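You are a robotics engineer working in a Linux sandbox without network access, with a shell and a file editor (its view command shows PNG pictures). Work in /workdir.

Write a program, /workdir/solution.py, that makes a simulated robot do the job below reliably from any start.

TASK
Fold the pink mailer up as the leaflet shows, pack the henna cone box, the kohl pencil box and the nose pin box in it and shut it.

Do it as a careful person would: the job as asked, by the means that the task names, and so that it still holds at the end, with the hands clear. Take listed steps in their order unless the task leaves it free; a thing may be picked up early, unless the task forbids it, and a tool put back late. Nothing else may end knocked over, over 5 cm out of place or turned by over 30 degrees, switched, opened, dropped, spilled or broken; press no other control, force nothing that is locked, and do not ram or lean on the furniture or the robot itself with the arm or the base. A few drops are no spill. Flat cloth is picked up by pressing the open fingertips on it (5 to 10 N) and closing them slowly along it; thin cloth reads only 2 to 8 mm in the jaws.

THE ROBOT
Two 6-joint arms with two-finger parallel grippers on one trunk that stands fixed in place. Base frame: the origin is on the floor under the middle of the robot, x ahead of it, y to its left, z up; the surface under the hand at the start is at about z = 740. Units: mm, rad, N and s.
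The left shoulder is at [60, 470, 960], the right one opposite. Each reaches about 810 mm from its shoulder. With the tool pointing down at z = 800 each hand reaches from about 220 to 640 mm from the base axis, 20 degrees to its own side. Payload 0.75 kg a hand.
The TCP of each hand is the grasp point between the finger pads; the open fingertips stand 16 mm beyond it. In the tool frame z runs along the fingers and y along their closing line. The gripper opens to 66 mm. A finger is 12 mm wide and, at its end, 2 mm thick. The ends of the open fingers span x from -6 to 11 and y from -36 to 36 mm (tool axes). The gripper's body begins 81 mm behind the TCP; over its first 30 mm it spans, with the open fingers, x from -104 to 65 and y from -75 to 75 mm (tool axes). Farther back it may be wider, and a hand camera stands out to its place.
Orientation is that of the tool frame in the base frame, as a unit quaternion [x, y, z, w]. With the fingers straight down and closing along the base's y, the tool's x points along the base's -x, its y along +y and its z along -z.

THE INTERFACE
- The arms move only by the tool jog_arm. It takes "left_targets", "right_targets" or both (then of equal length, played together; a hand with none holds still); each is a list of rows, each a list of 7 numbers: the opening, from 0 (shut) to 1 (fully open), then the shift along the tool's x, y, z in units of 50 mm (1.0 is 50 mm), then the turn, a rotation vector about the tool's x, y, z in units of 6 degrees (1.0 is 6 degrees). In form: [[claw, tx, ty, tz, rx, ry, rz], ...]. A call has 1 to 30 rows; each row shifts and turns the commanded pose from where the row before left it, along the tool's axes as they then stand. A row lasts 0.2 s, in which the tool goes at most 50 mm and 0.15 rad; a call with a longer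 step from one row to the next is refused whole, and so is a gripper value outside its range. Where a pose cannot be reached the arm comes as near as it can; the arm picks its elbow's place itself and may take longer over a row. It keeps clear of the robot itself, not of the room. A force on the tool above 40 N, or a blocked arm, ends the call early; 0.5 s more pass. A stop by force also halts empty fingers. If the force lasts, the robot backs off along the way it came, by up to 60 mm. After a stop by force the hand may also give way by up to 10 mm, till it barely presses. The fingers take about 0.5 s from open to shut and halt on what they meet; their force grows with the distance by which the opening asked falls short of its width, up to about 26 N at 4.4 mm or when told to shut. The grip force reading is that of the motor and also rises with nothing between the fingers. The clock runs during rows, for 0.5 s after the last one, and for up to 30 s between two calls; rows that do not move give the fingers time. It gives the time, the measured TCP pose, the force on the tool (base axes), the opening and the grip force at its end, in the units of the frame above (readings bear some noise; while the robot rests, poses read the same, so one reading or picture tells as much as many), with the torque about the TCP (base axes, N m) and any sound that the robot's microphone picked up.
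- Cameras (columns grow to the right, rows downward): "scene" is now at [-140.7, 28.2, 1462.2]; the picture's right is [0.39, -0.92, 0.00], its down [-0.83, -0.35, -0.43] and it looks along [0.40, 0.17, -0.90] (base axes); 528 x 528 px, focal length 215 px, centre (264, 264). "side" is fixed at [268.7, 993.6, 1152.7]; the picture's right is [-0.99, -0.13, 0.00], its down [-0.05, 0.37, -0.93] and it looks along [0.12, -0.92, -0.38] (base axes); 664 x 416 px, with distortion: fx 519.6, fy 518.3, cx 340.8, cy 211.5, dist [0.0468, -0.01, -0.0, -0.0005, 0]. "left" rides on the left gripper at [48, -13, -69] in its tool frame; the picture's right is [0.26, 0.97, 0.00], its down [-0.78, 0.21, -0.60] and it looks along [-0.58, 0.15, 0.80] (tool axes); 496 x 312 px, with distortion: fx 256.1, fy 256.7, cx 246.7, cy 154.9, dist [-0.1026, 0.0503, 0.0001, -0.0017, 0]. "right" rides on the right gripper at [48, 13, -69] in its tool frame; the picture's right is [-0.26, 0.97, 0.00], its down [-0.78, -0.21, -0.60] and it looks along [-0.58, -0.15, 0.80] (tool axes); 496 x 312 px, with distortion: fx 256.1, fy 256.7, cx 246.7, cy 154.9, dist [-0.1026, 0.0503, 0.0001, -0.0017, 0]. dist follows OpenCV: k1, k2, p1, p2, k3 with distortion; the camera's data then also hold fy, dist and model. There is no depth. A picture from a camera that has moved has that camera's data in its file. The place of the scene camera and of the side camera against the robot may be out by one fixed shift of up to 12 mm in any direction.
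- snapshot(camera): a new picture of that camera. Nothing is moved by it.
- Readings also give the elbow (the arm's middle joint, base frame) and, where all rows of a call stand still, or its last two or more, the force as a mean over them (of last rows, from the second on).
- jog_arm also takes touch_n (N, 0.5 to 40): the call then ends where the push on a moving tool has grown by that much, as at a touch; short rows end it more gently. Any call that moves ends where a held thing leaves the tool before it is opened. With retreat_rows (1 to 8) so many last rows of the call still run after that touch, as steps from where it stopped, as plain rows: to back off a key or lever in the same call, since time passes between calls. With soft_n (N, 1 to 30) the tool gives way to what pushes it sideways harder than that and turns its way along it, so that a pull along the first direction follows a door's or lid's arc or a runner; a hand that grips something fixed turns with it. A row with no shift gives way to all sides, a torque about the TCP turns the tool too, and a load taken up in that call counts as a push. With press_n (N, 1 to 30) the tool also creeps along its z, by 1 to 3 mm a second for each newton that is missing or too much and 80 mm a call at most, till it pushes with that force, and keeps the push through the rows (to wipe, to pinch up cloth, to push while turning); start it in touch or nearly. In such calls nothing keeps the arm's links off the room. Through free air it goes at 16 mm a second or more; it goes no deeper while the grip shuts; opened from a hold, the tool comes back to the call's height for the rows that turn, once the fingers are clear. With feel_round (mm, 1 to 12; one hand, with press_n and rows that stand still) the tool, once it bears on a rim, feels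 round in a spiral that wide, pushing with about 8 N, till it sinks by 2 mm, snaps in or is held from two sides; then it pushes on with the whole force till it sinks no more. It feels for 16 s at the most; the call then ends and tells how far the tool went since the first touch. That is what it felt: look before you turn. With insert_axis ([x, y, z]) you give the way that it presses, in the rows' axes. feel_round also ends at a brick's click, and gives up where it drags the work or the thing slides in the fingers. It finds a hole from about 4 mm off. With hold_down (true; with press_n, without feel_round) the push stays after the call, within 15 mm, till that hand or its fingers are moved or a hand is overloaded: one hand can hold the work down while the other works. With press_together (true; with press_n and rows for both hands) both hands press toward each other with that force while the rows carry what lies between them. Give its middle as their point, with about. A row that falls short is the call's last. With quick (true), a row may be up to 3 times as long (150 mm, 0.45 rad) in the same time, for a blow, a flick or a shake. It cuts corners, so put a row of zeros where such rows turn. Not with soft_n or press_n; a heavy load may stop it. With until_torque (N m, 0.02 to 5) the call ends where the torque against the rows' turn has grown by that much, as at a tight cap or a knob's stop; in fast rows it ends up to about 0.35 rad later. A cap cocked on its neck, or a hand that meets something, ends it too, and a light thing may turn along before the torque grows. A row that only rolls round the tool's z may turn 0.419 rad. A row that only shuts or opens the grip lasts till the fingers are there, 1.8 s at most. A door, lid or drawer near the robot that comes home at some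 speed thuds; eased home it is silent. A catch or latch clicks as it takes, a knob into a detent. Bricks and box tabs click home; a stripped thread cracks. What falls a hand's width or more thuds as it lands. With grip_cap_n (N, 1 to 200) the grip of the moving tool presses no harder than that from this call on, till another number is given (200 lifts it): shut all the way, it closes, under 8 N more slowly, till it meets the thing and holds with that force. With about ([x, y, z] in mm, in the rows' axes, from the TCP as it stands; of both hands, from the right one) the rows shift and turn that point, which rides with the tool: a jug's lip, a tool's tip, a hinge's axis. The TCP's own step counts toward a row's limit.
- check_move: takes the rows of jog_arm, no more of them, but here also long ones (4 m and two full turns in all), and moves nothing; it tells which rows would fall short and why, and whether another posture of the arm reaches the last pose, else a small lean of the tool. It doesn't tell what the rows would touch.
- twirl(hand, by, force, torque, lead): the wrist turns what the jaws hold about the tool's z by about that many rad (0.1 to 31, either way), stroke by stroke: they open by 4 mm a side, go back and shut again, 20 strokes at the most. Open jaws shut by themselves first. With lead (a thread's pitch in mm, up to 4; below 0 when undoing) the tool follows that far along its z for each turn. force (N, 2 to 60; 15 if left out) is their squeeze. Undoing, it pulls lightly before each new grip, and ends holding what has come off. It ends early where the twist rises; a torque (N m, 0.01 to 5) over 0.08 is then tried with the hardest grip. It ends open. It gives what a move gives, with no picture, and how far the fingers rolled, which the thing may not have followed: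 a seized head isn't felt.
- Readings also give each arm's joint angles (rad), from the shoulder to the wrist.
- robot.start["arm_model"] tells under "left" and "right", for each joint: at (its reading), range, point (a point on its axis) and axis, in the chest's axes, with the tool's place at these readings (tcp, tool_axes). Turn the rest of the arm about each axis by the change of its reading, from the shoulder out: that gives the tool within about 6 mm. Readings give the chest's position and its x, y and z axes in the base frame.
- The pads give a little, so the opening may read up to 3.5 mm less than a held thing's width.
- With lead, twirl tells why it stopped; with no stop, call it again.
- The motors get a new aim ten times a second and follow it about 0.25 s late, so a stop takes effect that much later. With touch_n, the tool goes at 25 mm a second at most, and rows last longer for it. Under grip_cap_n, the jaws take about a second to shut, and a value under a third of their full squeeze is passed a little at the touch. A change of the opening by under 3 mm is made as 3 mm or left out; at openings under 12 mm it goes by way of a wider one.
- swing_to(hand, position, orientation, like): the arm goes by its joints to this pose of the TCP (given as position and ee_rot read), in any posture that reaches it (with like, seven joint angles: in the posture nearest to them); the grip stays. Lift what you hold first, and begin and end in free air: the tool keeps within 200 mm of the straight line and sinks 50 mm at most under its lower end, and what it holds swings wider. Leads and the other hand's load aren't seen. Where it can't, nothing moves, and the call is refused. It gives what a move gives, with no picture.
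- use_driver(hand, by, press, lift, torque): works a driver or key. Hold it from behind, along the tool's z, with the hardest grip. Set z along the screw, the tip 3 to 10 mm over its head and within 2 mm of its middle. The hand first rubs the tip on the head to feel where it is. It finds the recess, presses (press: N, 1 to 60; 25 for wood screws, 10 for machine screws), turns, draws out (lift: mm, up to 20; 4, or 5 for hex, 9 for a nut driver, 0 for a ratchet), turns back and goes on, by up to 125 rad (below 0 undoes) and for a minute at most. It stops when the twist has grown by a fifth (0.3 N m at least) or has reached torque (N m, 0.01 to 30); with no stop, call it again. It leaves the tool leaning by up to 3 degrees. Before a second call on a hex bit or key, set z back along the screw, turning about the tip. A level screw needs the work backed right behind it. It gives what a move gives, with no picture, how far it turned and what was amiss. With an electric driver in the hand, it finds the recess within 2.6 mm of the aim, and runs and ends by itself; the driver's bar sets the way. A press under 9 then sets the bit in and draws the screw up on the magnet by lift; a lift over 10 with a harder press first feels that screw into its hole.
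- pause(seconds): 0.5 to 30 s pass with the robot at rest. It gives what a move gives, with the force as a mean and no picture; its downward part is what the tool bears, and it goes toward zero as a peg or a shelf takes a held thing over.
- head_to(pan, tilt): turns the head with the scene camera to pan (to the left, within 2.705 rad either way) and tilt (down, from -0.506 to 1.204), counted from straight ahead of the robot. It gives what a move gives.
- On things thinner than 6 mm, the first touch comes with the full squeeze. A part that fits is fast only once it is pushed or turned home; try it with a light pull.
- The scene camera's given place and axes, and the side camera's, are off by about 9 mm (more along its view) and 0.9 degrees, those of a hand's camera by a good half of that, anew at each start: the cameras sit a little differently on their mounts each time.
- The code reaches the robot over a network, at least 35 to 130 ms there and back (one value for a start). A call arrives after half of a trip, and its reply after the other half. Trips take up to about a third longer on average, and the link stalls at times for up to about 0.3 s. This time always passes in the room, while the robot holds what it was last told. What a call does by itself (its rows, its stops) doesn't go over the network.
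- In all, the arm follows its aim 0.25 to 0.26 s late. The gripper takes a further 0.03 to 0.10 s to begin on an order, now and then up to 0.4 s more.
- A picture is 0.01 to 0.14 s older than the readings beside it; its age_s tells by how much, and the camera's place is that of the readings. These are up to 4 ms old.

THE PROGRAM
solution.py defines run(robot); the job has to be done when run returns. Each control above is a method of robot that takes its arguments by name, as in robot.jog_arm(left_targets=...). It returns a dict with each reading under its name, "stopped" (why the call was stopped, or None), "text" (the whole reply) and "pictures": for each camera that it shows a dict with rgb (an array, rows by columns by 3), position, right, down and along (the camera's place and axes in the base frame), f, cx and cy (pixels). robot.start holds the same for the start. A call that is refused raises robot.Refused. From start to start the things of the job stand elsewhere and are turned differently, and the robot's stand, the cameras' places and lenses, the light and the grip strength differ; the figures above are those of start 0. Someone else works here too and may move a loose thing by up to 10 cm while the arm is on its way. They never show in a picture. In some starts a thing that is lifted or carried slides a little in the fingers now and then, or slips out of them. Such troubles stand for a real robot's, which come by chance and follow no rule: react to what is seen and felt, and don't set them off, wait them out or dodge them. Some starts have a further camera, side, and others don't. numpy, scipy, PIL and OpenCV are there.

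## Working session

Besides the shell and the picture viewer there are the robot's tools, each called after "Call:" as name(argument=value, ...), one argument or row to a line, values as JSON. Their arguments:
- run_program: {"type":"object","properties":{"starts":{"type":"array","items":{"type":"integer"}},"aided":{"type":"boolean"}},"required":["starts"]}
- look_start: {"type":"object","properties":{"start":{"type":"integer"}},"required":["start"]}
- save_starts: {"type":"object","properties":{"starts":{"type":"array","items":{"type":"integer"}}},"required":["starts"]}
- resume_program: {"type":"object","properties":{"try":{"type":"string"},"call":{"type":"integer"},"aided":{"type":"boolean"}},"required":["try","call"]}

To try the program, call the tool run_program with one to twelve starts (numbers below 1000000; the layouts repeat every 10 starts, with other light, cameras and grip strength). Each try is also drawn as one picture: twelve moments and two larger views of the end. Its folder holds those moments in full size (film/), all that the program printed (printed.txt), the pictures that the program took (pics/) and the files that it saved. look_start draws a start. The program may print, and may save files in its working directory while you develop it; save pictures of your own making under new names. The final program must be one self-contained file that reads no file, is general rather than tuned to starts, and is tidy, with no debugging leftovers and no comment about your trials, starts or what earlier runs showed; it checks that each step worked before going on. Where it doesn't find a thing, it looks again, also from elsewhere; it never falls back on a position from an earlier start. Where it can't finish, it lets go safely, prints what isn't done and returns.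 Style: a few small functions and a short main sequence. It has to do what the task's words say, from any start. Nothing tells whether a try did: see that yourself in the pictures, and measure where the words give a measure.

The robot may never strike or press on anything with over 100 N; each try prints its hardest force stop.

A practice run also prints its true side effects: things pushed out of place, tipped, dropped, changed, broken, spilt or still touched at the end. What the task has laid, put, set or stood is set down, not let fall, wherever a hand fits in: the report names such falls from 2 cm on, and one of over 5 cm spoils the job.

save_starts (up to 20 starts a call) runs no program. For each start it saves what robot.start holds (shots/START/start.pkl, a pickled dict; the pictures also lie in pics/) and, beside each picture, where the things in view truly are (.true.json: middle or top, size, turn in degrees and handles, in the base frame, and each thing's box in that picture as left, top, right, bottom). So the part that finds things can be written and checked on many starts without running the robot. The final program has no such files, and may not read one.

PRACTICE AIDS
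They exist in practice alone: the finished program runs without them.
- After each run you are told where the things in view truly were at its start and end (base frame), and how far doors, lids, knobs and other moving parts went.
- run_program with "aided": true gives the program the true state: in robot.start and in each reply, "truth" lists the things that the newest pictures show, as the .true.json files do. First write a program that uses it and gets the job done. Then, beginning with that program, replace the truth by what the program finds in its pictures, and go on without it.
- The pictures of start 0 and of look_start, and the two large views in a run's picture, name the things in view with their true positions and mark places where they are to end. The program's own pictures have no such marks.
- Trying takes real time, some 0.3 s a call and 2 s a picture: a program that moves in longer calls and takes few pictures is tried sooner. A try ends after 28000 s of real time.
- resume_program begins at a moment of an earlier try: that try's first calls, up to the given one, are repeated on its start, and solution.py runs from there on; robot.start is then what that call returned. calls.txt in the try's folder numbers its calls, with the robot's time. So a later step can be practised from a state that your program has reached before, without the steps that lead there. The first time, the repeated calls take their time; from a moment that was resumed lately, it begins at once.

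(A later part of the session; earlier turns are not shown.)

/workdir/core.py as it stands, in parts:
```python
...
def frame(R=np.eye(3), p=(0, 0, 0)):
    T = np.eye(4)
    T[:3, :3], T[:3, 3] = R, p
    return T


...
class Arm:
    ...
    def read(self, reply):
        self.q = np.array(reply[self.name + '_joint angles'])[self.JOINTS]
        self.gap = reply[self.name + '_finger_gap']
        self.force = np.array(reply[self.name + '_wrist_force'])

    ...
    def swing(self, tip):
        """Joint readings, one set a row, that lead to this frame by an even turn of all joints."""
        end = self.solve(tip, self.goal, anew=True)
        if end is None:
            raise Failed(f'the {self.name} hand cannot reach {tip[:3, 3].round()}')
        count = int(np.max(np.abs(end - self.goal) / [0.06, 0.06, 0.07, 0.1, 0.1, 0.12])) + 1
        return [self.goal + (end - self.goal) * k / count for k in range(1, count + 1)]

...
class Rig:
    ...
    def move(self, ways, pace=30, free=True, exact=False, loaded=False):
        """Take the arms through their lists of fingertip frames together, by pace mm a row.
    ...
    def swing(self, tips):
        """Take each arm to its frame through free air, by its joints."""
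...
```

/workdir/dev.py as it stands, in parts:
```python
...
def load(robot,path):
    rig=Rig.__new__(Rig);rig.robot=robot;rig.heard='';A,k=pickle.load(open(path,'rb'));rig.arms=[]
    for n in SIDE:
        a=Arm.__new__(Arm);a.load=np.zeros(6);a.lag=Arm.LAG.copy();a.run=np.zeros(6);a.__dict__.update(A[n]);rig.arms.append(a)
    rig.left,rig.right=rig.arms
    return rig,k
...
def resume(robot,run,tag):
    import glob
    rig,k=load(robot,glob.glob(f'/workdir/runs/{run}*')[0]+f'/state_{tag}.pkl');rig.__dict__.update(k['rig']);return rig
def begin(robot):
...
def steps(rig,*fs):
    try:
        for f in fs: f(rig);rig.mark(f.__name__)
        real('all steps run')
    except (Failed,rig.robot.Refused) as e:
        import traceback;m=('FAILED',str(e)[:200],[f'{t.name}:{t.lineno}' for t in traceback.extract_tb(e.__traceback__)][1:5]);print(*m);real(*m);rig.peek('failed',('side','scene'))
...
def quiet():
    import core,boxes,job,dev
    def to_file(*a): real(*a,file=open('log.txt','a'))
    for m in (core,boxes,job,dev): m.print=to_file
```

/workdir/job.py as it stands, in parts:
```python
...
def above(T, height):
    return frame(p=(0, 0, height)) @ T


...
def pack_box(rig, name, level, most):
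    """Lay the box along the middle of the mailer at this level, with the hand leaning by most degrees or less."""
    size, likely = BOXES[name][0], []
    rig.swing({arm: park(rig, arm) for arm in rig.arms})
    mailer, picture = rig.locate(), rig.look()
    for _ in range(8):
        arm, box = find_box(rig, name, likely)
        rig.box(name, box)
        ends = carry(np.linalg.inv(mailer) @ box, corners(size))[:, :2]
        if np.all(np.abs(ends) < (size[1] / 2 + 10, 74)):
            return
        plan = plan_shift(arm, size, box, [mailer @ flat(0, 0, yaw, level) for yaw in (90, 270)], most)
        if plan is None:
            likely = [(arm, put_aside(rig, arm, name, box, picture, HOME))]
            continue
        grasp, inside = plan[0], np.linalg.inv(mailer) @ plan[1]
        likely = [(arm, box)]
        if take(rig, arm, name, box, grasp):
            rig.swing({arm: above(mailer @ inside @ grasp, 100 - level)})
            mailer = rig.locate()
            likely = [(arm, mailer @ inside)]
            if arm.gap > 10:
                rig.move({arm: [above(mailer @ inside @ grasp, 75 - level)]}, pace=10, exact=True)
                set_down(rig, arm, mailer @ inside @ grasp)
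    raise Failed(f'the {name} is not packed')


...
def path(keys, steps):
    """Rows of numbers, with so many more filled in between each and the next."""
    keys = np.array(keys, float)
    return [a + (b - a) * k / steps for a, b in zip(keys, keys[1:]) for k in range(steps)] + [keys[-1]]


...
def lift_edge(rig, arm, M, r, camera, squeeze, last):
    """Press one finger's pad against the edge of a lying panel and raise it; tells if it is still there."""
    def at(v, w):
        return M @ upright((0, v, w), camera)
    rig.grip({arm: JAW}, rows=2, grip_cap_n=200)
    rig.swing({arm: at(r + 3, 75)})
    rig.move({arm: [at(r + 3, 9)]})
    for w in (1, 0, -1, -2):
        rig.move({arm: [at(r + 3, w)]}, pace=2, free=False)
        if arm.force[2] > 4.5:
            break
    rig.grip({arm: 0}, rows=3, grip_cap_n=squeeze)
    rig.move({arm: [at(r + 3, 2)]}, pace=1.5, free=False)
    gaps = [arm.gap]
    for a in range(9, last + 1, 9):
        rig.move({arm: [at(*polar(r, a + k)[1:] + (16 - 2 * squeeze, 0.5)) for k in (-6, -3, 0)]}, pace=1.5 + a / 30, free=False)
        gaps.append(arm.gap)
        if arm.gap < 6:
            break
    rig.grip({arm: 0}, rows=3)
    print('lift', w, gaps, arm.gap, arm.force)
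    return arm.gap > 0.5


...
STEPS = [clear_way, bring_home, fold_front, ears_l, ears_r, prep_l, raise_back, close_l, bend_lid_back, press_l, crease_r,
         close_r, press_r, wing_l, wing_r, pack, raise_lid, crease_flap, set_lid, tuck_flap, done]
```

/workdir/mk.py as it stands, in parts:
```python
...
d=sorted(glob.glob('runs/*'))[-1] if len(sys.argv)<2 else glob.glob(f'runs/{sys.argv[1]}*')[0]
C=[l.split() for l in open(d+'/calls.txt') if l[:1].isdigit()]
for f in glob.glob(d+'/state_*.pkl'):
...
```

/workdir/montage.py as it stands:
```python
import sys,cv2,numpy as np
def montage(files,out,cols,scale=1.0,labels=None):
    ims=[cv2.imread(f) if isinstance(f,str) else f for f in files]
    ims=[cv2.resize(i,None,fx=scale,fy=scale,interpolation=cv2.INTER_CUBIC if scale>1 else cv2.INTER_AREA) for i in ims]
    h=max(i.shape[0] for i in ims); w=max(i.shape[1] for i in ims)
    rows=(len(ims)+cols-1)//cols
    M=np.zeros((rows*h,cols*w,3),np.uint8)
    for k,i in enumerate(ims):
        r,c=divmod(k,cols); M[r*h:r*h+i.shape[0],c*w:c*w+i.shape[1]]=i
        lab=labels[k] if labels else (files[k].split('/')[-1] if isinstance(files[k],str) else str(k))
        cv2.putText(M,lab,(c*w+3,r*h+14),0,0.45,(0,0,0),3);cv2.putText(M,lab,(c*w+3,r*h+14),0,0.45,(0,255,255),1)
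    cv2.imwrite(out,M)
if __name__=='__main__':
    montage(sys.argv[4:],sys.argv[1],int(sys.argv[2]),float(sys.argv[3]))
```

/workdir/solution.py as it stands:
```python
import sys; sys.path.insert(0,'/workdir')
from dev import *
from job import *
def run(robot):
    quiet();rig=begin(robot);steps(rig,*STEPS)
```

Call:
run_program(
  starts=[20,21],
  aided=true,
)

```text
start 20: the program ran to its end; ended at 1124 s after 792 calls; force stops 0; side effects: eid kohl is still touched; eid box flap is still touched; picture: runs/069_start20/film.png
truly, at the start (base frame, mm): pink mailer middle [354.0, 168.0, 741.0], turned -71.0 degrees; henna cone box middle [319.0, 473.0, 749.0], turned 151.0 degrees; pink mailer inside top [357.0, 169.0, 743.0], turned -71.0 degrees; kohl pencil box middle [429.0, -138.0, 748.0], turned -61.0 degrees; nose pin box middle [543.0, -104.0, 749.0], turned -55.0 degrees; pink mailer right front ear middle [310.0, 27.0, 741.0], turned to -0.0 degrees (shut 90.0, open 0.0); pink mailer right wall top middle [406.0, 12.0, 741.0], turned to 0.0 degrees (shut 90.0, open 0.0); pink mailer right outer wall middle [395.0, 45.0, 741.0], turned to -0.0 degrees (shut 90.0, open 0.0); pink mailer right inner wall middle [417.0, -21.0, 741.0], turned to 0.0 degrees (shut 90.0, open 0.0); pink mailer front wall middle [270.0, 140.0, 741.0], turned to 0.0 degrees (shut 90.0, open 0.0); pink mailer right back ear middle [474.0, 82.0, 741.0], turned to 0.0 degrees (shut 90.0, open 0.0); pink mailer left outer wall middle [312.0, 291.0, 741.0], turned to -0.0 degrees (shut 90.0, open 0.0); pink mailer back wall middle [437.0, 196.0, 741.0], turned to -0.0 degrees (shut 90.0, open 0.0); pink mailer left wall top middle [301.0, 324.0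, 741.0], turned to 0.0 degrees (shut 90.0, open 0.0); pink mailer left back ear middle [397.0, 309.0, 741.0], turned to 0.0 degrees (shut 90.0, open 0.0); pink mailer left front ear middle [233.0, 254.0, 741.0], turned to -0.0 degrees (shut 90.0, open 0.0)
truly, at the end (base frame, mm): pink mailer middle [252.0, 137.0, 741.0], turned -93.0 degrees; henna cone box middle [319.0, 473.0, 749.0], turned 151.0 degrees; pink mailer inside top [256.0, 137.0, 743.0], turned -93.0 degrees; kohl pencil box middle [366.0, 16.0, 852.0], turned -89.0 degrees; nose pin box middle [275.0, -294.0, 749.0], turned -89.0 degrees; pink mailer right lid wing middle [320.0, 47.0, 862.0], turned to 90.2 degrees (shut 90.0, open 0.0); pink mailer lid middle [342.0, 132.0, 847.0], turned to -39.7 degrees (shut 90.0, open 0.0); pink mailer tuck flap middle [394.0, 130.0, 912.0], turned to -0.0 degrees (shut 90.0, open 0.0); pink mailer right back ear middle [278.0, 40.0, 771.0], turned to 89.5 degrees (shut 90.0, open 0.0); pink mailer right wall top middle [248.0, 42.0, 805.0], turned to 84.9 degrees (shut 90.0, open 0.0); pink mailer left lid wing middle [329.0, 220.0, 862.0], turned to 89.8 degrees (shut 90.0, open 0.0); pink mailer right outer wall middle [247.0, 39.0, 773.0], turned to 89.6 degrees (shut 90.0, open 0.0); pink mailer right inner wall middle [248.0, 46.0, 774.0], turned to 94.4 degrees (shut 90.0, open 0.0); pink mailer back wall middle [308.0, 134.0, 773.0], turned to 90.9 degrees (shut 90.0, open 0.0); pink mailer right front ear middle [216.0, 44.0, 772.0], turned to 89.5 degrees (shut 90.0, open 0.0); pink mailer left wall top middle [257.0, 232.0, 805.0], turned to 85.4 degrees (shut 90.0, open 0.0)
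truly, parts that move: pink mailer right front ear turns from 90 (shut) to 0 (open) degrees: -0 at the start, -14.9 to 146 on the way, 89.5 at the end; pink mailer right wall top turns from 90 (shut) to 0 (open) degrees: 0 at the start, 0 to 87.5 on the way, 84.9 at the end; pink mailer right outer wall turns from 90 (shut) to 0 (open) degrees: -0 at the start, -0 to 90.5 on the way, 89.6 at the end; pink mailer right inner wall turns from 90 (shut) to 0 (open) degrees: 0 at the start, 0 to 134.4 on the way, 94.4 at the end; pink mailer front wall turns from 90 (shut) to 0 (open) degrees: 0 at the start, 0 to 142.1 on the way, 89.5 at the end; pink mailer right back ear turns from 90 (shut) to 0 (open) degrees: 0 at the start, 0 to 155.1 on the way, 89.5 at the end; pink mailer left outer wall turns from 90 (shut) to 0 (open) degrees: -0 at the start, -0 to 91 on the way, 89.6 at the end; pink mailer back wall turns from 90 (shut) to 0 (open) degrees: -0 at the start, -0 to 90.9 on the way, 90.9 at the end
FAILED the right hand cannot reach [312.  72. 833.] ['pack:177', 'pack_box:169', 'move:275', 'follow:160']

start 21: the program ran to its end; ended at 1003 s after 668 calls; force stops 0; side effects: eid box left side is still touched; eid box left inner is still touched; picture: runs/069_start21/film.png
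truly, at the start (base frame, mm): pink mailer middle [310.0, 72.0, 741.0], turned -54.0 degrees; henna cone box middle [597.0, 389.0, 749.0], turned 56.0 degrees; pink mailer inside top [313.0, 75.0, 743.0], turned -54.0 degrees; kohl pencil box middle [447.0, -253.0, 748.0], turned 32.0 degrees; nose pin box middle [592.0, -83.0, 749.0], turned -147.0 degrees; pink mailer left back ear middle [309.0, 220.0, 741.0], turned to 0.0 degrees (shut 90.0, open 0.0); pink mailer left lid wing middle [385.0, 265.0, 741.0], turned to 0.0 degrees (shut 90.0, open 0.0); pink mailer back wall middle [381.0, 125.0, 741.0], turned to -0.0 degrees (shut 90.0, open 0.0); pink mailer lid middle [450.0, 176.0, 741.0], turned to -0.0 degrees (shut 90.0, open 0.0); pink mailer left outer wall middle [233.0, 177.0, 741.0], turned to -0.0 degrees (shut 90.0, open 0.0); pink mailer left wall top middle [212.0, 205.0, 741.0], turned to 0.0 degrees (shut 90.0, open 0.0); pink mailer right front ear middle [310.0, -76.0, 741.0], turned to -0.0 degrees (shut 90.0, open 0.0); pink mailer left inner wall middle [192.0, 233.0, 741.0], turned to 0.0 degrees (shut 90.0, open 0.0); pink mailer right wall top middle [407.0, -61.0, 741.0], turned to 0.0 degrees (shut 90.0, open 0.0); pink mailer right outer wall middle [386.0, -32.0, 741.0], turned to -0.0 degrees (shut 90.0, open 0.0); pink mailer right inner wall middle [427.0, -88.0, 741.0], turned to 0.0 degrees (shut 90.0, open 0.0)
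truly, at the end (base frame, mm): pink mailer middle [363.0, 18.0, 741.0], turned -90.0 degrees; henna cone box middle [597.0, 389.0, 749.0], turned 56.0 degrees; pink mailer inside top [367.0, 18.0, 743.0], turned -90.0 degrees; kohl pencil box middle [286.0, -340.0, 748.0], turned 90.0 degrees; nose pin box middle [555.0, -264.0, 749.0], turned -178.0 degrees; pink mailer left front ear middle [331.0, 113.0, 773.0], turned to 89.8 degrees (shut 90.0, open 0.0); pink mailer left inner wall middle [363.0, 110.0, 774.0], turned to 93.4 degrees (shut 90.0, open 0.0); pink mailer left outer wall middle [363.0, 116.0, 773.0], turned to 90.3 degrees (shut 90.0, open 0.0); pink mailer left wall top middle [363.0, 112.0, 805.0], turned to 87.0 degrees (shut 90.0, open 0.0); pink mailer right inner wall middle [364.0, -178.0, 755.0], turned to 26.7 degrees (shut 90.0, open 0.0); pink mailer right wall top middle [364.0, -147.0, 742.0], turned to -0.1 degrees (shut 90.0, open 0.0); pink mailer right outer wall middle [364.0, -112.0, 742.0], turned to 0.0 degrees (shut 90.0, open 0.0); pink mailer right front ear middle [331.0, -81.0, 773.0], turned to 80.2 degrees (shut 90.0, open 0.0); pink mailer front wall middle [306.0, 18.0, 773.0], turned to 87.9 degrees (shut 90.0, open 0.0); pink mailer right back ear middle [397.0, -77.0, 773.0], turned to 89.0 degrees (shut 90.0, open 0.0); pink mailer back wall middle [422.0, 18.0, 773.0], turned to 86.0 degrees (shut 90.0, open 0.0)
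truly, parts that move: pink mailer left back ear turns from 90 (shut) to 0 (open) degrees: 0 at the start, 0 to 156.6 on the way, 90 at the end; pink mailer left lid wing turns from 90 (shut) to 0 (open) degrees: 0 at the start, 0 to 0.1 on the way, 0.1 at the end; pink mailer back wall turns from 90 (shut) to 0 (open) degrees: -0 at the start, -0 to 88.9 on the way, 86 at the end; pink mailer lid turns from 90 (shut) to 0 (open) degrees: -0 at the start, -88.8 to -0 on the way, -52.2 at the end; pink mailer left outer wall turns from 90 (shut) to 0 (open) degrees: -0 at the start, -0 to 92.6 on the way, 90.3 at the end; pink mailer left wall top turns from 90 (shut) to 0 (open) degrees: 0 at the start, -0.7 to 87.1 on the way, 87 at the end; pink mailer right front ear turns from 90 (shut) to 0 (open) degrees: -0 at the start, -23.8 to 142.8 on the way, 80.2 at the end; pink mailer left inner wall turns from 90 (shut) to 0 (open) degrees: 0 at the start, -0.7 to 137.7 on the way, 93.4 at the end
FAILED a panel could not be lifted ['crease_r:691', 'crease_side:386', 'stand_up:290']
```

```bash
cd /workdir; f() { grep -v "^spot\|^pin" $1 | sed 's/  */ /g; s/\[ /[/g' | cut -c1-150; }; f runs/069_start20/log.txt
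```

```text
survey [354.3 165.9 18.2] [353.6 167.9 18.7]
[1] == survey [353.6 167.9 18.7] F [0 0 -3] [5 4 1] gap 66 66
box kohl [429.8 -138.8 117.4] err [0.8 -0.8] -2 tilt 0
grip 27.3 [0. 0. -1.]
box kohl [540.5 -265.3 -180. ] err [-1.5 -2.3] -1 tilt 0
box henna [320.9 469.4 150.5] err [1.9 -3.6] 0 tilt 0
box nose [541.8 -105.9 123.8] err [-1.2 -1.9] -1 tilt 0
grip 54.1 [-0. -0.2 -1. ]
box nose [278.8 -292.7 94.6] err [3.8 1.3] 4 tilt 0
[2] == clear_way [353.6 167.9 18.7] F [-4 3 -2] [2 2 1] gap 66 66
drag [-1.6 -6.4 0. ] [1.5 1.5 0. ] [-6. 10.3 16.8] [2.3 4.6 3.4]
drag [-2.6 -4.4 0. ] [1.2 2.9 0. ] [-6.8 14.2 18.9] [-8.9 -8.6 13.1]
drag [-1.5 -5. 0. ] [2. 0.6 0. ] [-4.6 9.8 16.2] [4.5 4.7 2.8]
drag [-2.5 -3.8 0. ] [2.1 1.6 0. ] [-5.7 14.7 19.3] [-7.9 -6.1 11.5]
[3] == bring_home [373.3 20. 0.1] F [4 -4 0] [4 3 0] gap 66 66
lift 1 [31.9, 30.6, 30.6, 30.8] 30.8 [-10.7 4.1 -4. ]
lift 1 [41.4, 31.9, 27.3, 26.8, 20.2, 5.5] 5.5 [-1.9 -1.8 -1. ]
[4] over [373.3 19.2 0.1] front=142 Lfe=-15 Rfe=-15 F [-13 5 8] [4 3 24] gap 31 66
[5] == fold_front [371.4 17.9 0.5] front=81 Lfe=-1 Rfe=-1 F [1 0 -2] [5 5 -3] gap 28 66
[6] over [371.3 17.5 0.3] Lfe=147 front=78 F [3 -1 0] [6 5 27] gap 0 65
[7] front ear [371.3 17.5 0.3] Lfe=85 F [4 -2 -2] [5 4 26] gap 0 65
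lift 1 [37.8, 27.3, 27.3, 27.3] 27.3 [-5. 8.3 -0.7]
lift 1 [36.3, 29.7, 19.1, 6.8, 4.6] 4.6 [0.7 -2.5 -6.7]
[8] over [371.3 16. 0.1] Lbe=156 F [1 -1 2] [4 3 26] gap 28 66
[9] == ears_l [369.3 14.3 0.3] Lbe=88 F [4 -3 1] [0 0 -3] gap 28 66
[10] over [369.6 14.4 0.3] Rfe=146 F [3 -4 25] [2 -1 2] gap 66 0
[11] front ear [369.6 14.4 0.3] Rfe=84 F [4 -4 26] [3 3 -2] gap 66 0
lift 1 [34.5, 27.7, 27.5, 27.7] 27.5 [-3.5 -8.7 -0.2]
lift 0 [38.1, 29.3, 23.8, 7.7, 5.5] 5.1 [-1.3 -0.9 -5.6]
[12] over [370.5 15.6 0.8] Rbe=155 F [4 -3 27] [1 1 3] gap 66 28
[13] == ears_r [368.6 17.2 0.9] Rbe=85 F [-1 0 -2] [4 4 0] gap 66 28
lift -1 [40.0, 28.6, 28.6, 28.6] 28.6 [-3.4 9.5 -1.1]
lift -1 [35.2, 29.0, 29.0, 29.3, 21.1, 4.8] 4.8 [-0.6 1.8 -2.1]
[14] over [368.4 16. 0.9] Li=118 Lt=11 Lo=90 Lfe=90 F [-4 3 3] [4 3 24] gap 28 66
[15] == prep_l [367.4 15.1 0.2] Li=68 Lt=2 Lo=49 Lfe=85 F [4 -4 0] [4 3 0] gap 0 66
[16] handle [367.2 14.9 0.4] Rbe=89 front=83 F [0 0 22] [-2 -1 0] gap 66 2
[17] raise [364.4 13.2 -1.4] back=16 F [-4 1 28] [12 8 -9] gap 66 2
[18] raise [364.1 13.1 -1.8] back=45 F [-4 1 29] [12 7 -12] gap 66 2
[19] raise [364.1 13.1 -1.8] back=52 F [-4 2 30] [13 5 -11] gap 66 2
[20] alone [363.9 13.1 -1.8] F [4 -3 0] [1 -1 14] gap 66 2
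[21] raise [363.8 13. -1.6] back=72 F [4 -2 0] [0 2 6] gap 66 2
[22] raise [363.8 13. -1.6] back=83 F [4 -3 0] [-1 0 14] gap 66 2
[23] raise [363.9 13.2 -1.2] back=88 F [4 -3 0] [-1 -1 17] gap 66 2
[24] == raise_back [363.9 13.2 -1.2] F [4 -3 0] [-1 -1 17] gap 66 2
slip 1
[25] close14 [363.8 13.5 -1.3] Li=135 Lfe=90 Lo=90 Lt=19 Lbe=91 front=84 F [4 -5 0] [3 3 11] gap 25 2
[26] close16 [365.9 15. -2.4] Lfe=90 Li=127 Lo=90 Lt=43 Lbe=90 front=84 F [-1 -2 -4] [3 2 10] gap 13 2
[27] == close_l [366.3 15.4 -2.6] Lfe=90 Li=124 Lo=90 Lt=54 Lbe=90 F [-1 1 -2] [2 1 9] gap 9 2
[28] over [373.9 16.5 1.3] Li=120 Lt=60 lid=-83 F [2 0 0] [0 -1 4] gap 8 0
[29] == bend_lid_back [373.4 16. 0.8] lid=-50 F [0 -1 -2] [5 6 -1] gap 8 0
[30] press20 False [365.7 16.5 -0.8] Lt=66 Li=114 Lo=90 front=84 back=82 F [1 -2 12] [4 8 15] gap 9 0
[31] press28 False [365.7 16.5 -0.8] Lt=70 Li=110 Lo=90 front=84 back=82 F [3 -2 11] [3 6 21] gap 9 0
[32] press34 False [365.6 16.6 -0.8] Lt=78 Li=102 Lo=90 back=83 front=84 F [4 -1 8] [4 7 25] gap 9 0
[33] press39 True [365.7 16.6 -0.8] Lt=83 Li=98 Lo=90 back=83 front=85 F [5 -4 6] [6 13 26] gap 9 0
[34] press43 True [365.6 16.5 -0.8] Lt=86 Li=95 Lo=90 back=84 front=85 F [5 -5 5] [7 12 28] gap 9 0
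[35] press47 True [365.4 16.4 -0.9] Lt=87 Li=93 Lo=90 back=84 front=85 F [7 -5 4] [7 10 33] gap 9 0
heard: click, click
[36] == press_l [362.6 15.2 -1.5] Li=92 Lt=88 front=87 F [0 -3 10] [4 3 -3] gap 9 0
lift -2 [38.5, 0.0] 0.0 [-0.2 -0.2 -2.9]
lift -2 [43.1, 36.7, 36.5, 34.5, 22.9, 3.1] 3.3 [-0.1 -1.4 -1.2]
[37] over [366.4 18.8 -0.3] Ri=102 Rt=22 Ro=88 Rfe=89 F [0 0 12] [-4 -5 3] gap 9 28
[38] == crease_r [366.5 18.8 -0.2] Ri=59 Rt=10 F [0 1 14] [0 0 -2] gap 9 28
[39] close14 [366.9 19.1 0. ] Ri=134 Rfe=90 Rt=18 Ro=90 Rbe=90 front=88 F [-1 0 16] [-3 -5 5] gap 9 25
[40] close16 [365.9 18.7 -0.5] Ri=130 Rfe=90 Ro=90 Rt=37 Rbe=90 front=88 F [1 0 12] [3 9 0] gap 9 15
[41] == close_r [365.9 18.7 -0.5] Ri=126 Ro=90 Rt=50 F [0 0 12] [2 6 -1] gap 9 10
[42] press20 True [364.2 18.1 -0.1] Rt=82 Ri=98 Ro=90 front=89 back=88 F [4 -7 18] [5 5 7] gap 0 9
[43] press28 True [364.2 18.1 -0.1] Rt=83 Ri=97 Ro=90 front=89 back=88 F [4 -9 18] [4 7 7] gap 0 9
[44] press34 True [363.8 18.1 0.1] Rt=85 Ri=95 Ro=90 back=89 front=89 F [7 -10 28] [5 8 5] gap 0 9
[45] press39 True [363.8 18.1 0.1] Rt=87 Ri=94 Ro=90 back=89 front=89 F [7 -13 32] [5 8 6] gap 0 9
heard: click, click
[46] == press_r [363.4 16.7 0.3] Rt=86 Ri=93 F [4 -3 0] [3 3 -1] gap 0 30
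[47] turned [363.8 19.5 0. ] Lw=52 Rw=0 back=90 lid=-42 F [5 -4 -2] [1 2 19] gap 22 9
[48] wing [364.6 18.2 -0.7] Lw=156 lid=-47 back=90 Rw=0 F [-4 4 3] [1 -2 20] gap 25 9
[49] == wing_l [364. 19. 0.] Lw=90 F [4 -3 0] [4 3 0] gap 66 30
[50] turned [364.4 16.8 0.3] Rw=50 Lw=90 back=90 F [0 0 19] [5 4 -2] gap 9 22
[51] wing [364.9 17.5 0.9] Rw=156 lid=-44 back=90 Lw=90 F [0 1 22] [-3 -4 3] gap 9 25
[52] == wing_r [364.9 17. 0.5] Rw=90 Lt=86 F [4 -3 1] [4 3 2] gap 30 66
box kohl [542.1 -266. 0. ] err [0.1 -3. ] -1 tilt 0
grip 27.3 [0. 0. -1.]
FAILED the right hand cannot reach [312. 72. 833.] ['pack:177', 'pack_box:169', 'move:275', 'follow:160']
[53] failed [252.2 137. -2.9] lid=-40 back=91 F [4 -2 -1] [-4 -6 0] gap 30 27
```

```bash
cd /workdir && f() { grep "==\|^lift\|^grip\|slip\|press\|^drag" $1 | sed 's/  */ /g; s/\[ /[/g' | cut -c1-130; }; f runs/069_start21/log.txt
```

```text
[1] == survey [309.4 72.5 36.2] F [1 0 -3] [4 4 0] gap 66 66
grip 27.3 [0. 0. -1.]
grip 44.2 [0.4 0. -0.9]
[2] == clear_way [309.4 72.5 36.2] F [5 -2 1] [-5 -1 0] gap 66 66
drag [5.5 -1. 0. ] [0.7 0.3 0. ] [-8.6 6.2 16.4] [4. 4.9 3.5]
drag [0.5 1.1 0. ] [0. 2. 0.] [-12.3 9.5 18.2] [-4.2 -4.2 9.6]
drag [3. -1.6 0. ] [-1.2 1.8 0. ] [-7.6 4.4 12.9] [5.2 4.4 2.2]
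drag [-0.7 -0.9 0. ] [-1.1 2. 0. ] [-9.5 6.5 13. ] [-4.8 -8.3 11.1]
[3] == bring_home [370.9 17.3 0.3] F [4 -3 0] [3 3 -1] gap 66 66
lift 0 [29.5, 26.2, 26.2, 2.9] 0.0 [1.9 -3.2 -1.7]
lift 1 [35.4, 30.1, 29.9, 29.9, 24.6, 5.1] 4.8 [-3.9 -1.2 -0.5]
[5] == fold_front [370.3 15.8 -0.1] front=82 Lfe=-10 Rfe=-10 F [0 -1 -3] [4 4 -4] gap 28 66
lift 1 [38.3, 33.0, 33.0, 29.9] 29.7 [-4.7 7. 0.7]
lift 1 [39.6, 21.6, 9.5, 5.5] 5.5 [1.2 -3.4 -4.5]
[9] == ears_l [368.5 13.4 -0.4] Lbe=89 F [4 -2 0] [0 1 -3] gap 28 66
lift -2 [35.9, 28.8, 28.8, 29.0] 29.0 [-4.5 -7.9 0.1]
lift -2 [40.7, 32.8, 22.4, 9.7, 5.5] 5.3 [5.7 5.5 -1.1]
[13] == ears_r [365.5 15.9 -0.1] Rbe=86 F [0 0 -3] [3 3 0] gap 66 28
lift 0 [42.9, 31.7, 31.7, 31.9] 31.9 [-5.2 10.2 -0.8]
lift 1 [40.7, 32.8, 32.8, 32.8, 18.9, 4.4] 4.4 [-0.8 2.3 -2.6]
[15] == prep_l [365.1 13.3 -0.7] Li=64 Lt=5 Lo=49 Lfe=85 F [4 -3 0] [4 3 -1] gap 0 66
[24] == raise_back [358.4 13.1 -1.6] F [4 -4 1] [-2 0 16] gap 66 2
slip 2
[27] == close_l [360.5 11.1 -2. ] Lfe=90 Li=123 Lt=56 Lo=90 F [2 -2 -2] [2 2 9] gap 9 2
[29] == bend_lid_back [363.6 11.7 -0.5] lid=-54 F [0 -2 -1] [4 6 -2] gap 8 0
[30] press20 False [361.3 13.8 -1. ] Lt=65 Li=115 Lo=90 front=86 back=82 F [0 -1 11] [5 8 14] gap 9 0
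[31] press28 False [360.9 13.6 -1.2] Lt=70 Li=110 Lo=90 front=86 back=82 F [1 -2 9] [7 13 17] gap 9 0
[32] press34 False [360.7 13.4 -1.2] Lt=77 Li=103 Lo=90 front=86 back=83 F [2 -4 8] [5 10 23] gap 9 0
[33] press39 True [360.4 13.5 -1.3] Lt=80 Li=100 Lo=90 front=86 back=83 F [3 -4 6] [6 10 25] gap 9 0
[34] press43 True [360.2 13.3 -1.2] Lt=85 Li=96 Lo=90 front=86 back=84 F [4 -6 5] [8 13 28] gap 9 0
[35] press47 True [360.2 13.3 -1.2] Lt=86 Li=95 Lo=90 front=86 back=84 F [3 -6 6] [6 12 30] gap 9 0
[36] press50 True [360.2 13.3 -1.2] Lt=86 Li=94 Lo=90 front=86 back=84 F [3 -5 6] [6 10 33] gap 9 0
[37] == press_l [358.4 12.5 -1.6] Li=93 Lt=87 front=88 back=86 F [1 -1 11] [3 3 -2] gap 8 0
lift -2 [0.0, 0.0] 0.0 [0. 0.2 -4.2]
lift -2 [0.0, 0.0] 0.0 [-0.4 -0.5 -2.5]
lift -2 [0.2, 0.2] 0.2 [0. 0. -4.5]
lift -2 [32.8, 32.6, 31.0, 27.5, 18.7, 0.0] 0.0 [-0.8 -1.4 -1.2]
```

```bash
cd /workdir && python - <<'E'
s=open('job.py').read()
s=s.replace("for w in (1, 0, -1, -2):","for w in range(1, -9, -1):")
s=s.replace('''            rig.swing({arm: above(mailer @ inside @ grasp, 100 - level)})
''','''            over = above(inside @ grasp, 100 - level)
            rig.swing({arm: mailer @ frame(p=(-25, 235 * arm.side, 0)) @ over})
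            rig.move({arm: [mailer @ frame(p=(-10, 0, 0)) @ over]}, pace=20)
''')
open('job.py','w').write(s)
E
cat > rs.py <<'E'
import sys,glob,pickle
run,tag=sys.argv[1:3];last=sys.argv[3] if len(sys.argv)>3 else 'done'
d=glob.glob(f'runs/{run}*')[0]
C=[l.split() for l in open(d+'/calls.txt') if l[:1].isdigit()]
c=pickle.load(open(d+f'/state_{tag}.pkl','rb'))[1]['clock'];print(d[5:],[l[0] for l in C if l[3]=='pause' and abs(float(l[1])-c)<0.11][-1:])
open('solution.py','w').write(f'''import sys; sys.path.insert(0,'/workdir')
from dev import *
from job import *
def run(robot):
    names=['survey']+[f.__name__ for f in STEPS]
    quiet();rig=resume(robot,'{run}','{tag}');steps(rig,*STEPS[names.index('{tag}'):names.index('{last}')])
''')
E
cat > lo.sh <<'E'
# usage: lo.sh rundir [grep pattern]
grep "${2:-.}" runs/$1*/log.txt | grep -v "^pin" | sed 's/  */ /g; s/\[ /[/g' | cut -c1-${3:-140}
E
python rs.py 069_start20 wing_r
```

```text
069_start20 ['765']
```

Call:
resume_program(
  try="069_start20",
  call=765,
  aided=true,
)

```text
start 20: the program ran to its end; ended at 1202 s after 93 calls; force stops 1, the hardest at 45 N; side effects: none; picture: runs/070_start20/film.png
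truly, at the start (base frame, mm): pink mailer middle [354.0, 168.0, 741.0], turned -71.0 degrees; henna cone box middle [319.0, 473.0, 749.0], turned 151.0 degrees; pink mailer inside top [357.0, 169.0, 743.0], turned -71.0 degrees; kohl pencil box middle [429.0, -138.0, 748.0], turned -61.0 degrees; nose pin box middle [543.0, -104.0, 749.0], turned -55.0 degrees; pink mailer right front ear middle [310.0, 27.0, 741.0], turned to -0.0 degrees (shut 90.0, open 0.0); pink mailer right wall top middle [406.0, 12.0, 741.0], turned to 0.0 degrees (shut 90.0, open 0.0); pink mailer right outer wall middle [395.0, 45.0, 741.0], turned to -0.0 degrees (shut 90.0, open 0.0); pink mailer right inner wall middle [417.0, -21.0, 741.0], turned to 0.0 degrees (shut 90.0, open 0.0); pink mailer front wall middle [270.0, 140.0, 741.0], turned to 0.0 degrees (shut 90.0, open 0.0); pink mailer right back ear middle [474.0, 82.0, 741.0], turned to 0.0 degrees (shut 90.0, open 0.0); pink mailer left outer wall middle [312.0, 291.0, 741.0], turned to -0.0 degrees (shut 90.0, open 0.0); pink mailer back wall middle [437.0, 196.0, 741.0], turned to -0.0 degrees (shut 90.0, open 0.0); pink mailer left wall top middle [301.0, 324.0, 741.0], turned to 0.0 degrees (shut 90.0, open 0.0); pink mailer left back ear middle [397.0, 309.0, 741.0], turned to 0.0 degrees (shut 90.0, open 0.0); pink mailer left front ear middle [233.0, 254.0, 741.0], turned to -0.0 degrees (shut 90.0, open 0.0)
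truly, at the end (base frame, mm): pink mailer middle [365.0, 17.0, 741.0], turned -89.0 degrees; henna cone box middle [364.0, 24.0, 768.0], turned 90.0 degrees; pink mailer inside top [369.0, 17.0, 743.0], turned -89.0 degrees; kohl pencil box middle [364.0, 17.0, 751.0], turned -89.0 degrees; nose pin box middle [275.0, -294.0, 749.0], turned -89.0 degrees; steel incense dish middle [493.0, -650.0, 747.0], turned 90.0 degrees; spares block middle [373.0, -765.0, 748.0], turned -90.0 degrees; pink mailer left lid wing middle [443.0, 105.0, 860.0], turned to 90.1 degrees (shut 90.0, open 0.0); incense burner middle [373.0, -550.0, 771.0], turned -90.0 degrees; pink mailer left wall top middle [364.0, 112.0, 805.0], turned to 85.5 degrees (shut 90.0, open 0.0); leaflet middle [672.0, -550.0, 873.0], turned -90.0 degrees; pink mailer left outer wall middle [364.0, 116.0, 773.0], turned to 89.6 degrees (shut 90.0, open 0.0); pink mailer left inner wall middle [364.0, 108.0, 774.0], turned to 93.8 degrees (shut 90.0, open 0.0); glass bangle pack middle [790.0, -840.0, 805.0], turned -170.0 degrees; clay guard ring middle [493.0, -450.0, 749.0], turned 90.0 degrees; pink mailer lid middle [460.0, 18.0, 843.0], turned to -45.0 degrees (shut 90.0, open 0.0)
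truly, parts that move: pink mailer right front ear turns from 90 (shut) to 0 (open) degrees: -0 at the start, -14.9 to 146 on the way, 89.5 at the end; pink mailer right wall top turns from 90 (shut) to 0 (open) degrees: 0 at the start, 0 to 87.5 on the way, 85 at the end; pink mailer right outer wall turns from 90 (shut) to 0 (open) degrees: -0 at the start, -0 to 90.5 on the way, 89.6 at the end; pink mailer right inner wall turns from 90 (shut) to 0 (open) degrees: 0 at the start, 0 to 134.4 on the way, 94.3 at the end; pink mailer front wall turns from 90 (shut) to 0 (open) degrees: 0 at the start, 0 to 142.1 on the way, 89.5 at the end; pink mailer right back ear turns from 90 (shut) to 0 (open) degrees: 0 at the start, 0 to 155.1 on the way, 89.5 at the end; pink mailer left outer wall turns from 90 (shut) to 0 (open) degrees: -0 at the start, -0 to 91 on the way, 89.6 at the end; pink mailer back wall turns from 90 (shut) to 0 (open) degrees: -0 at the start, -0 to 89.9 on the way, 89.9 at the end
FAILED a move was cut short: stopped in row 4 (right hand): the force on the tool passed its limit at 45 N (the readings are from after the stop); the commanded pose is now the measured one ['pack:179', 'pack_box:164', 'take:78', 'move:279']
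```

```bash
cd /workdir; sh lo.sh 070
```

```text
spot kohl pencil box 6.6@[543.7 -270.5]
spot kohl pencil box 1.6@[540.3 -265.6]
box kohl [540.3 -265.6 -179.9] err [-1.7 -2.6] -1 tilt 0
spot kohl pencil box 0.7@[538.5 -264.1]
grip 27.3 [0. 0. -1.]
spot kohl pencil box 1.3@[362.8 11.3]
box kohl [362.8 11.3 89.4] err [-1.2 -5.7] -2 tilt 0
spot henna cone box 9.1@[322.5 472.4]
spot henna cone box 3.7@[321.2 469.5]
box henna [321.2 469.5 150.8] err [2.2 -3.5] 0 tilt 0
spot henna cone box 1.3@[318.3 473.2]
grip 39.2 [0. 0. -1.]
spot henna cone box 2.4@[367.6 24.7]
box henna [367.6 24.7 86.4] err [3.6 0.7] -4 tilt 0
spot nose pin box 17.0@[673.9 -664.7] 3.2@[493.5 -765.9] 24.6@[521.8 -1141.7] 3.1@[410.4 -1140.6] 30.4@[359.9 -774.4] 6.7@[323. -1048.4] 4.5
spot nose pin box 3.2@[331.1 -1029.8] 5.3@[417.9 -1128.5] 5.3@[699.5 -1498.6] 5.2@[700.2 -1590.5] 8.5@[499.3 -1964.7]
spot nose pin box 4.6@[332.9 -1039.6] 2.3@[760.9 -1395.8] 6.2@[694.7 -1491.7]
spot nose pin box 5.3@[494.3 -757.8] 5.9@[333.1 -1043.8]
box nose [494.3 -757.8 135.1] err [219.3 -463.8] 44 tilt 0
FAILED a move was cut short: stopped in row 4 (right hand): the force on the tool passed its limit at 45 N (the readings are from after the 
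[1] failed [365.2 17. 0.7] Lw=90 Lt=86 Lo=90 Li=94 lid=-45 F [0 1 2] [-2 1 9] gap 66 66
```

```bash
cd /workdir && ls runs/070_start20/pics/*.png | sed 's/.*\///' | tr '\n' ' '; python - <<'E'
import glob
from montage import montage
f=sorted(glob.glob('runs/070_start20/pics/*_right.png'));g=sorted(glob.glob('runs/070_start20/pics/*_left.png'))
print(len(f),len(g))
E
```

```text
825_scene.png 826_left.png 827_right.png 828_side.png 829_scene.png 831_scene.png 834_right.png 839_right.png 846_scene.png 847_left.png 848_right.png 849_side.png 858_right.png 860_scene.png 861_left.png 862_right.png 863_side.png 864_scene.png 866_scene.png 869_left.png 874_left.png 881_scene.png 882_left.png 883_right.png 884_side.png 894_left.png 896_scene.png 897_left.png 898_right.png 899_side.png 900_scene.png 902_scene.png 905_right.png 908_right.png 911_right.png 915_side.png 916_scene.png 11 8
```

```bash
cd /workdir/runs/070_start20/pics && python /workdir/montage.py /workdir/v/a.png 3 0.9 839_right.png 858_right.png 894_left.png 874_left.png 911_right.png $(ls ../../069_start20/pics/*_right.png | sed -n '16p')
```

```text
(no output)
```

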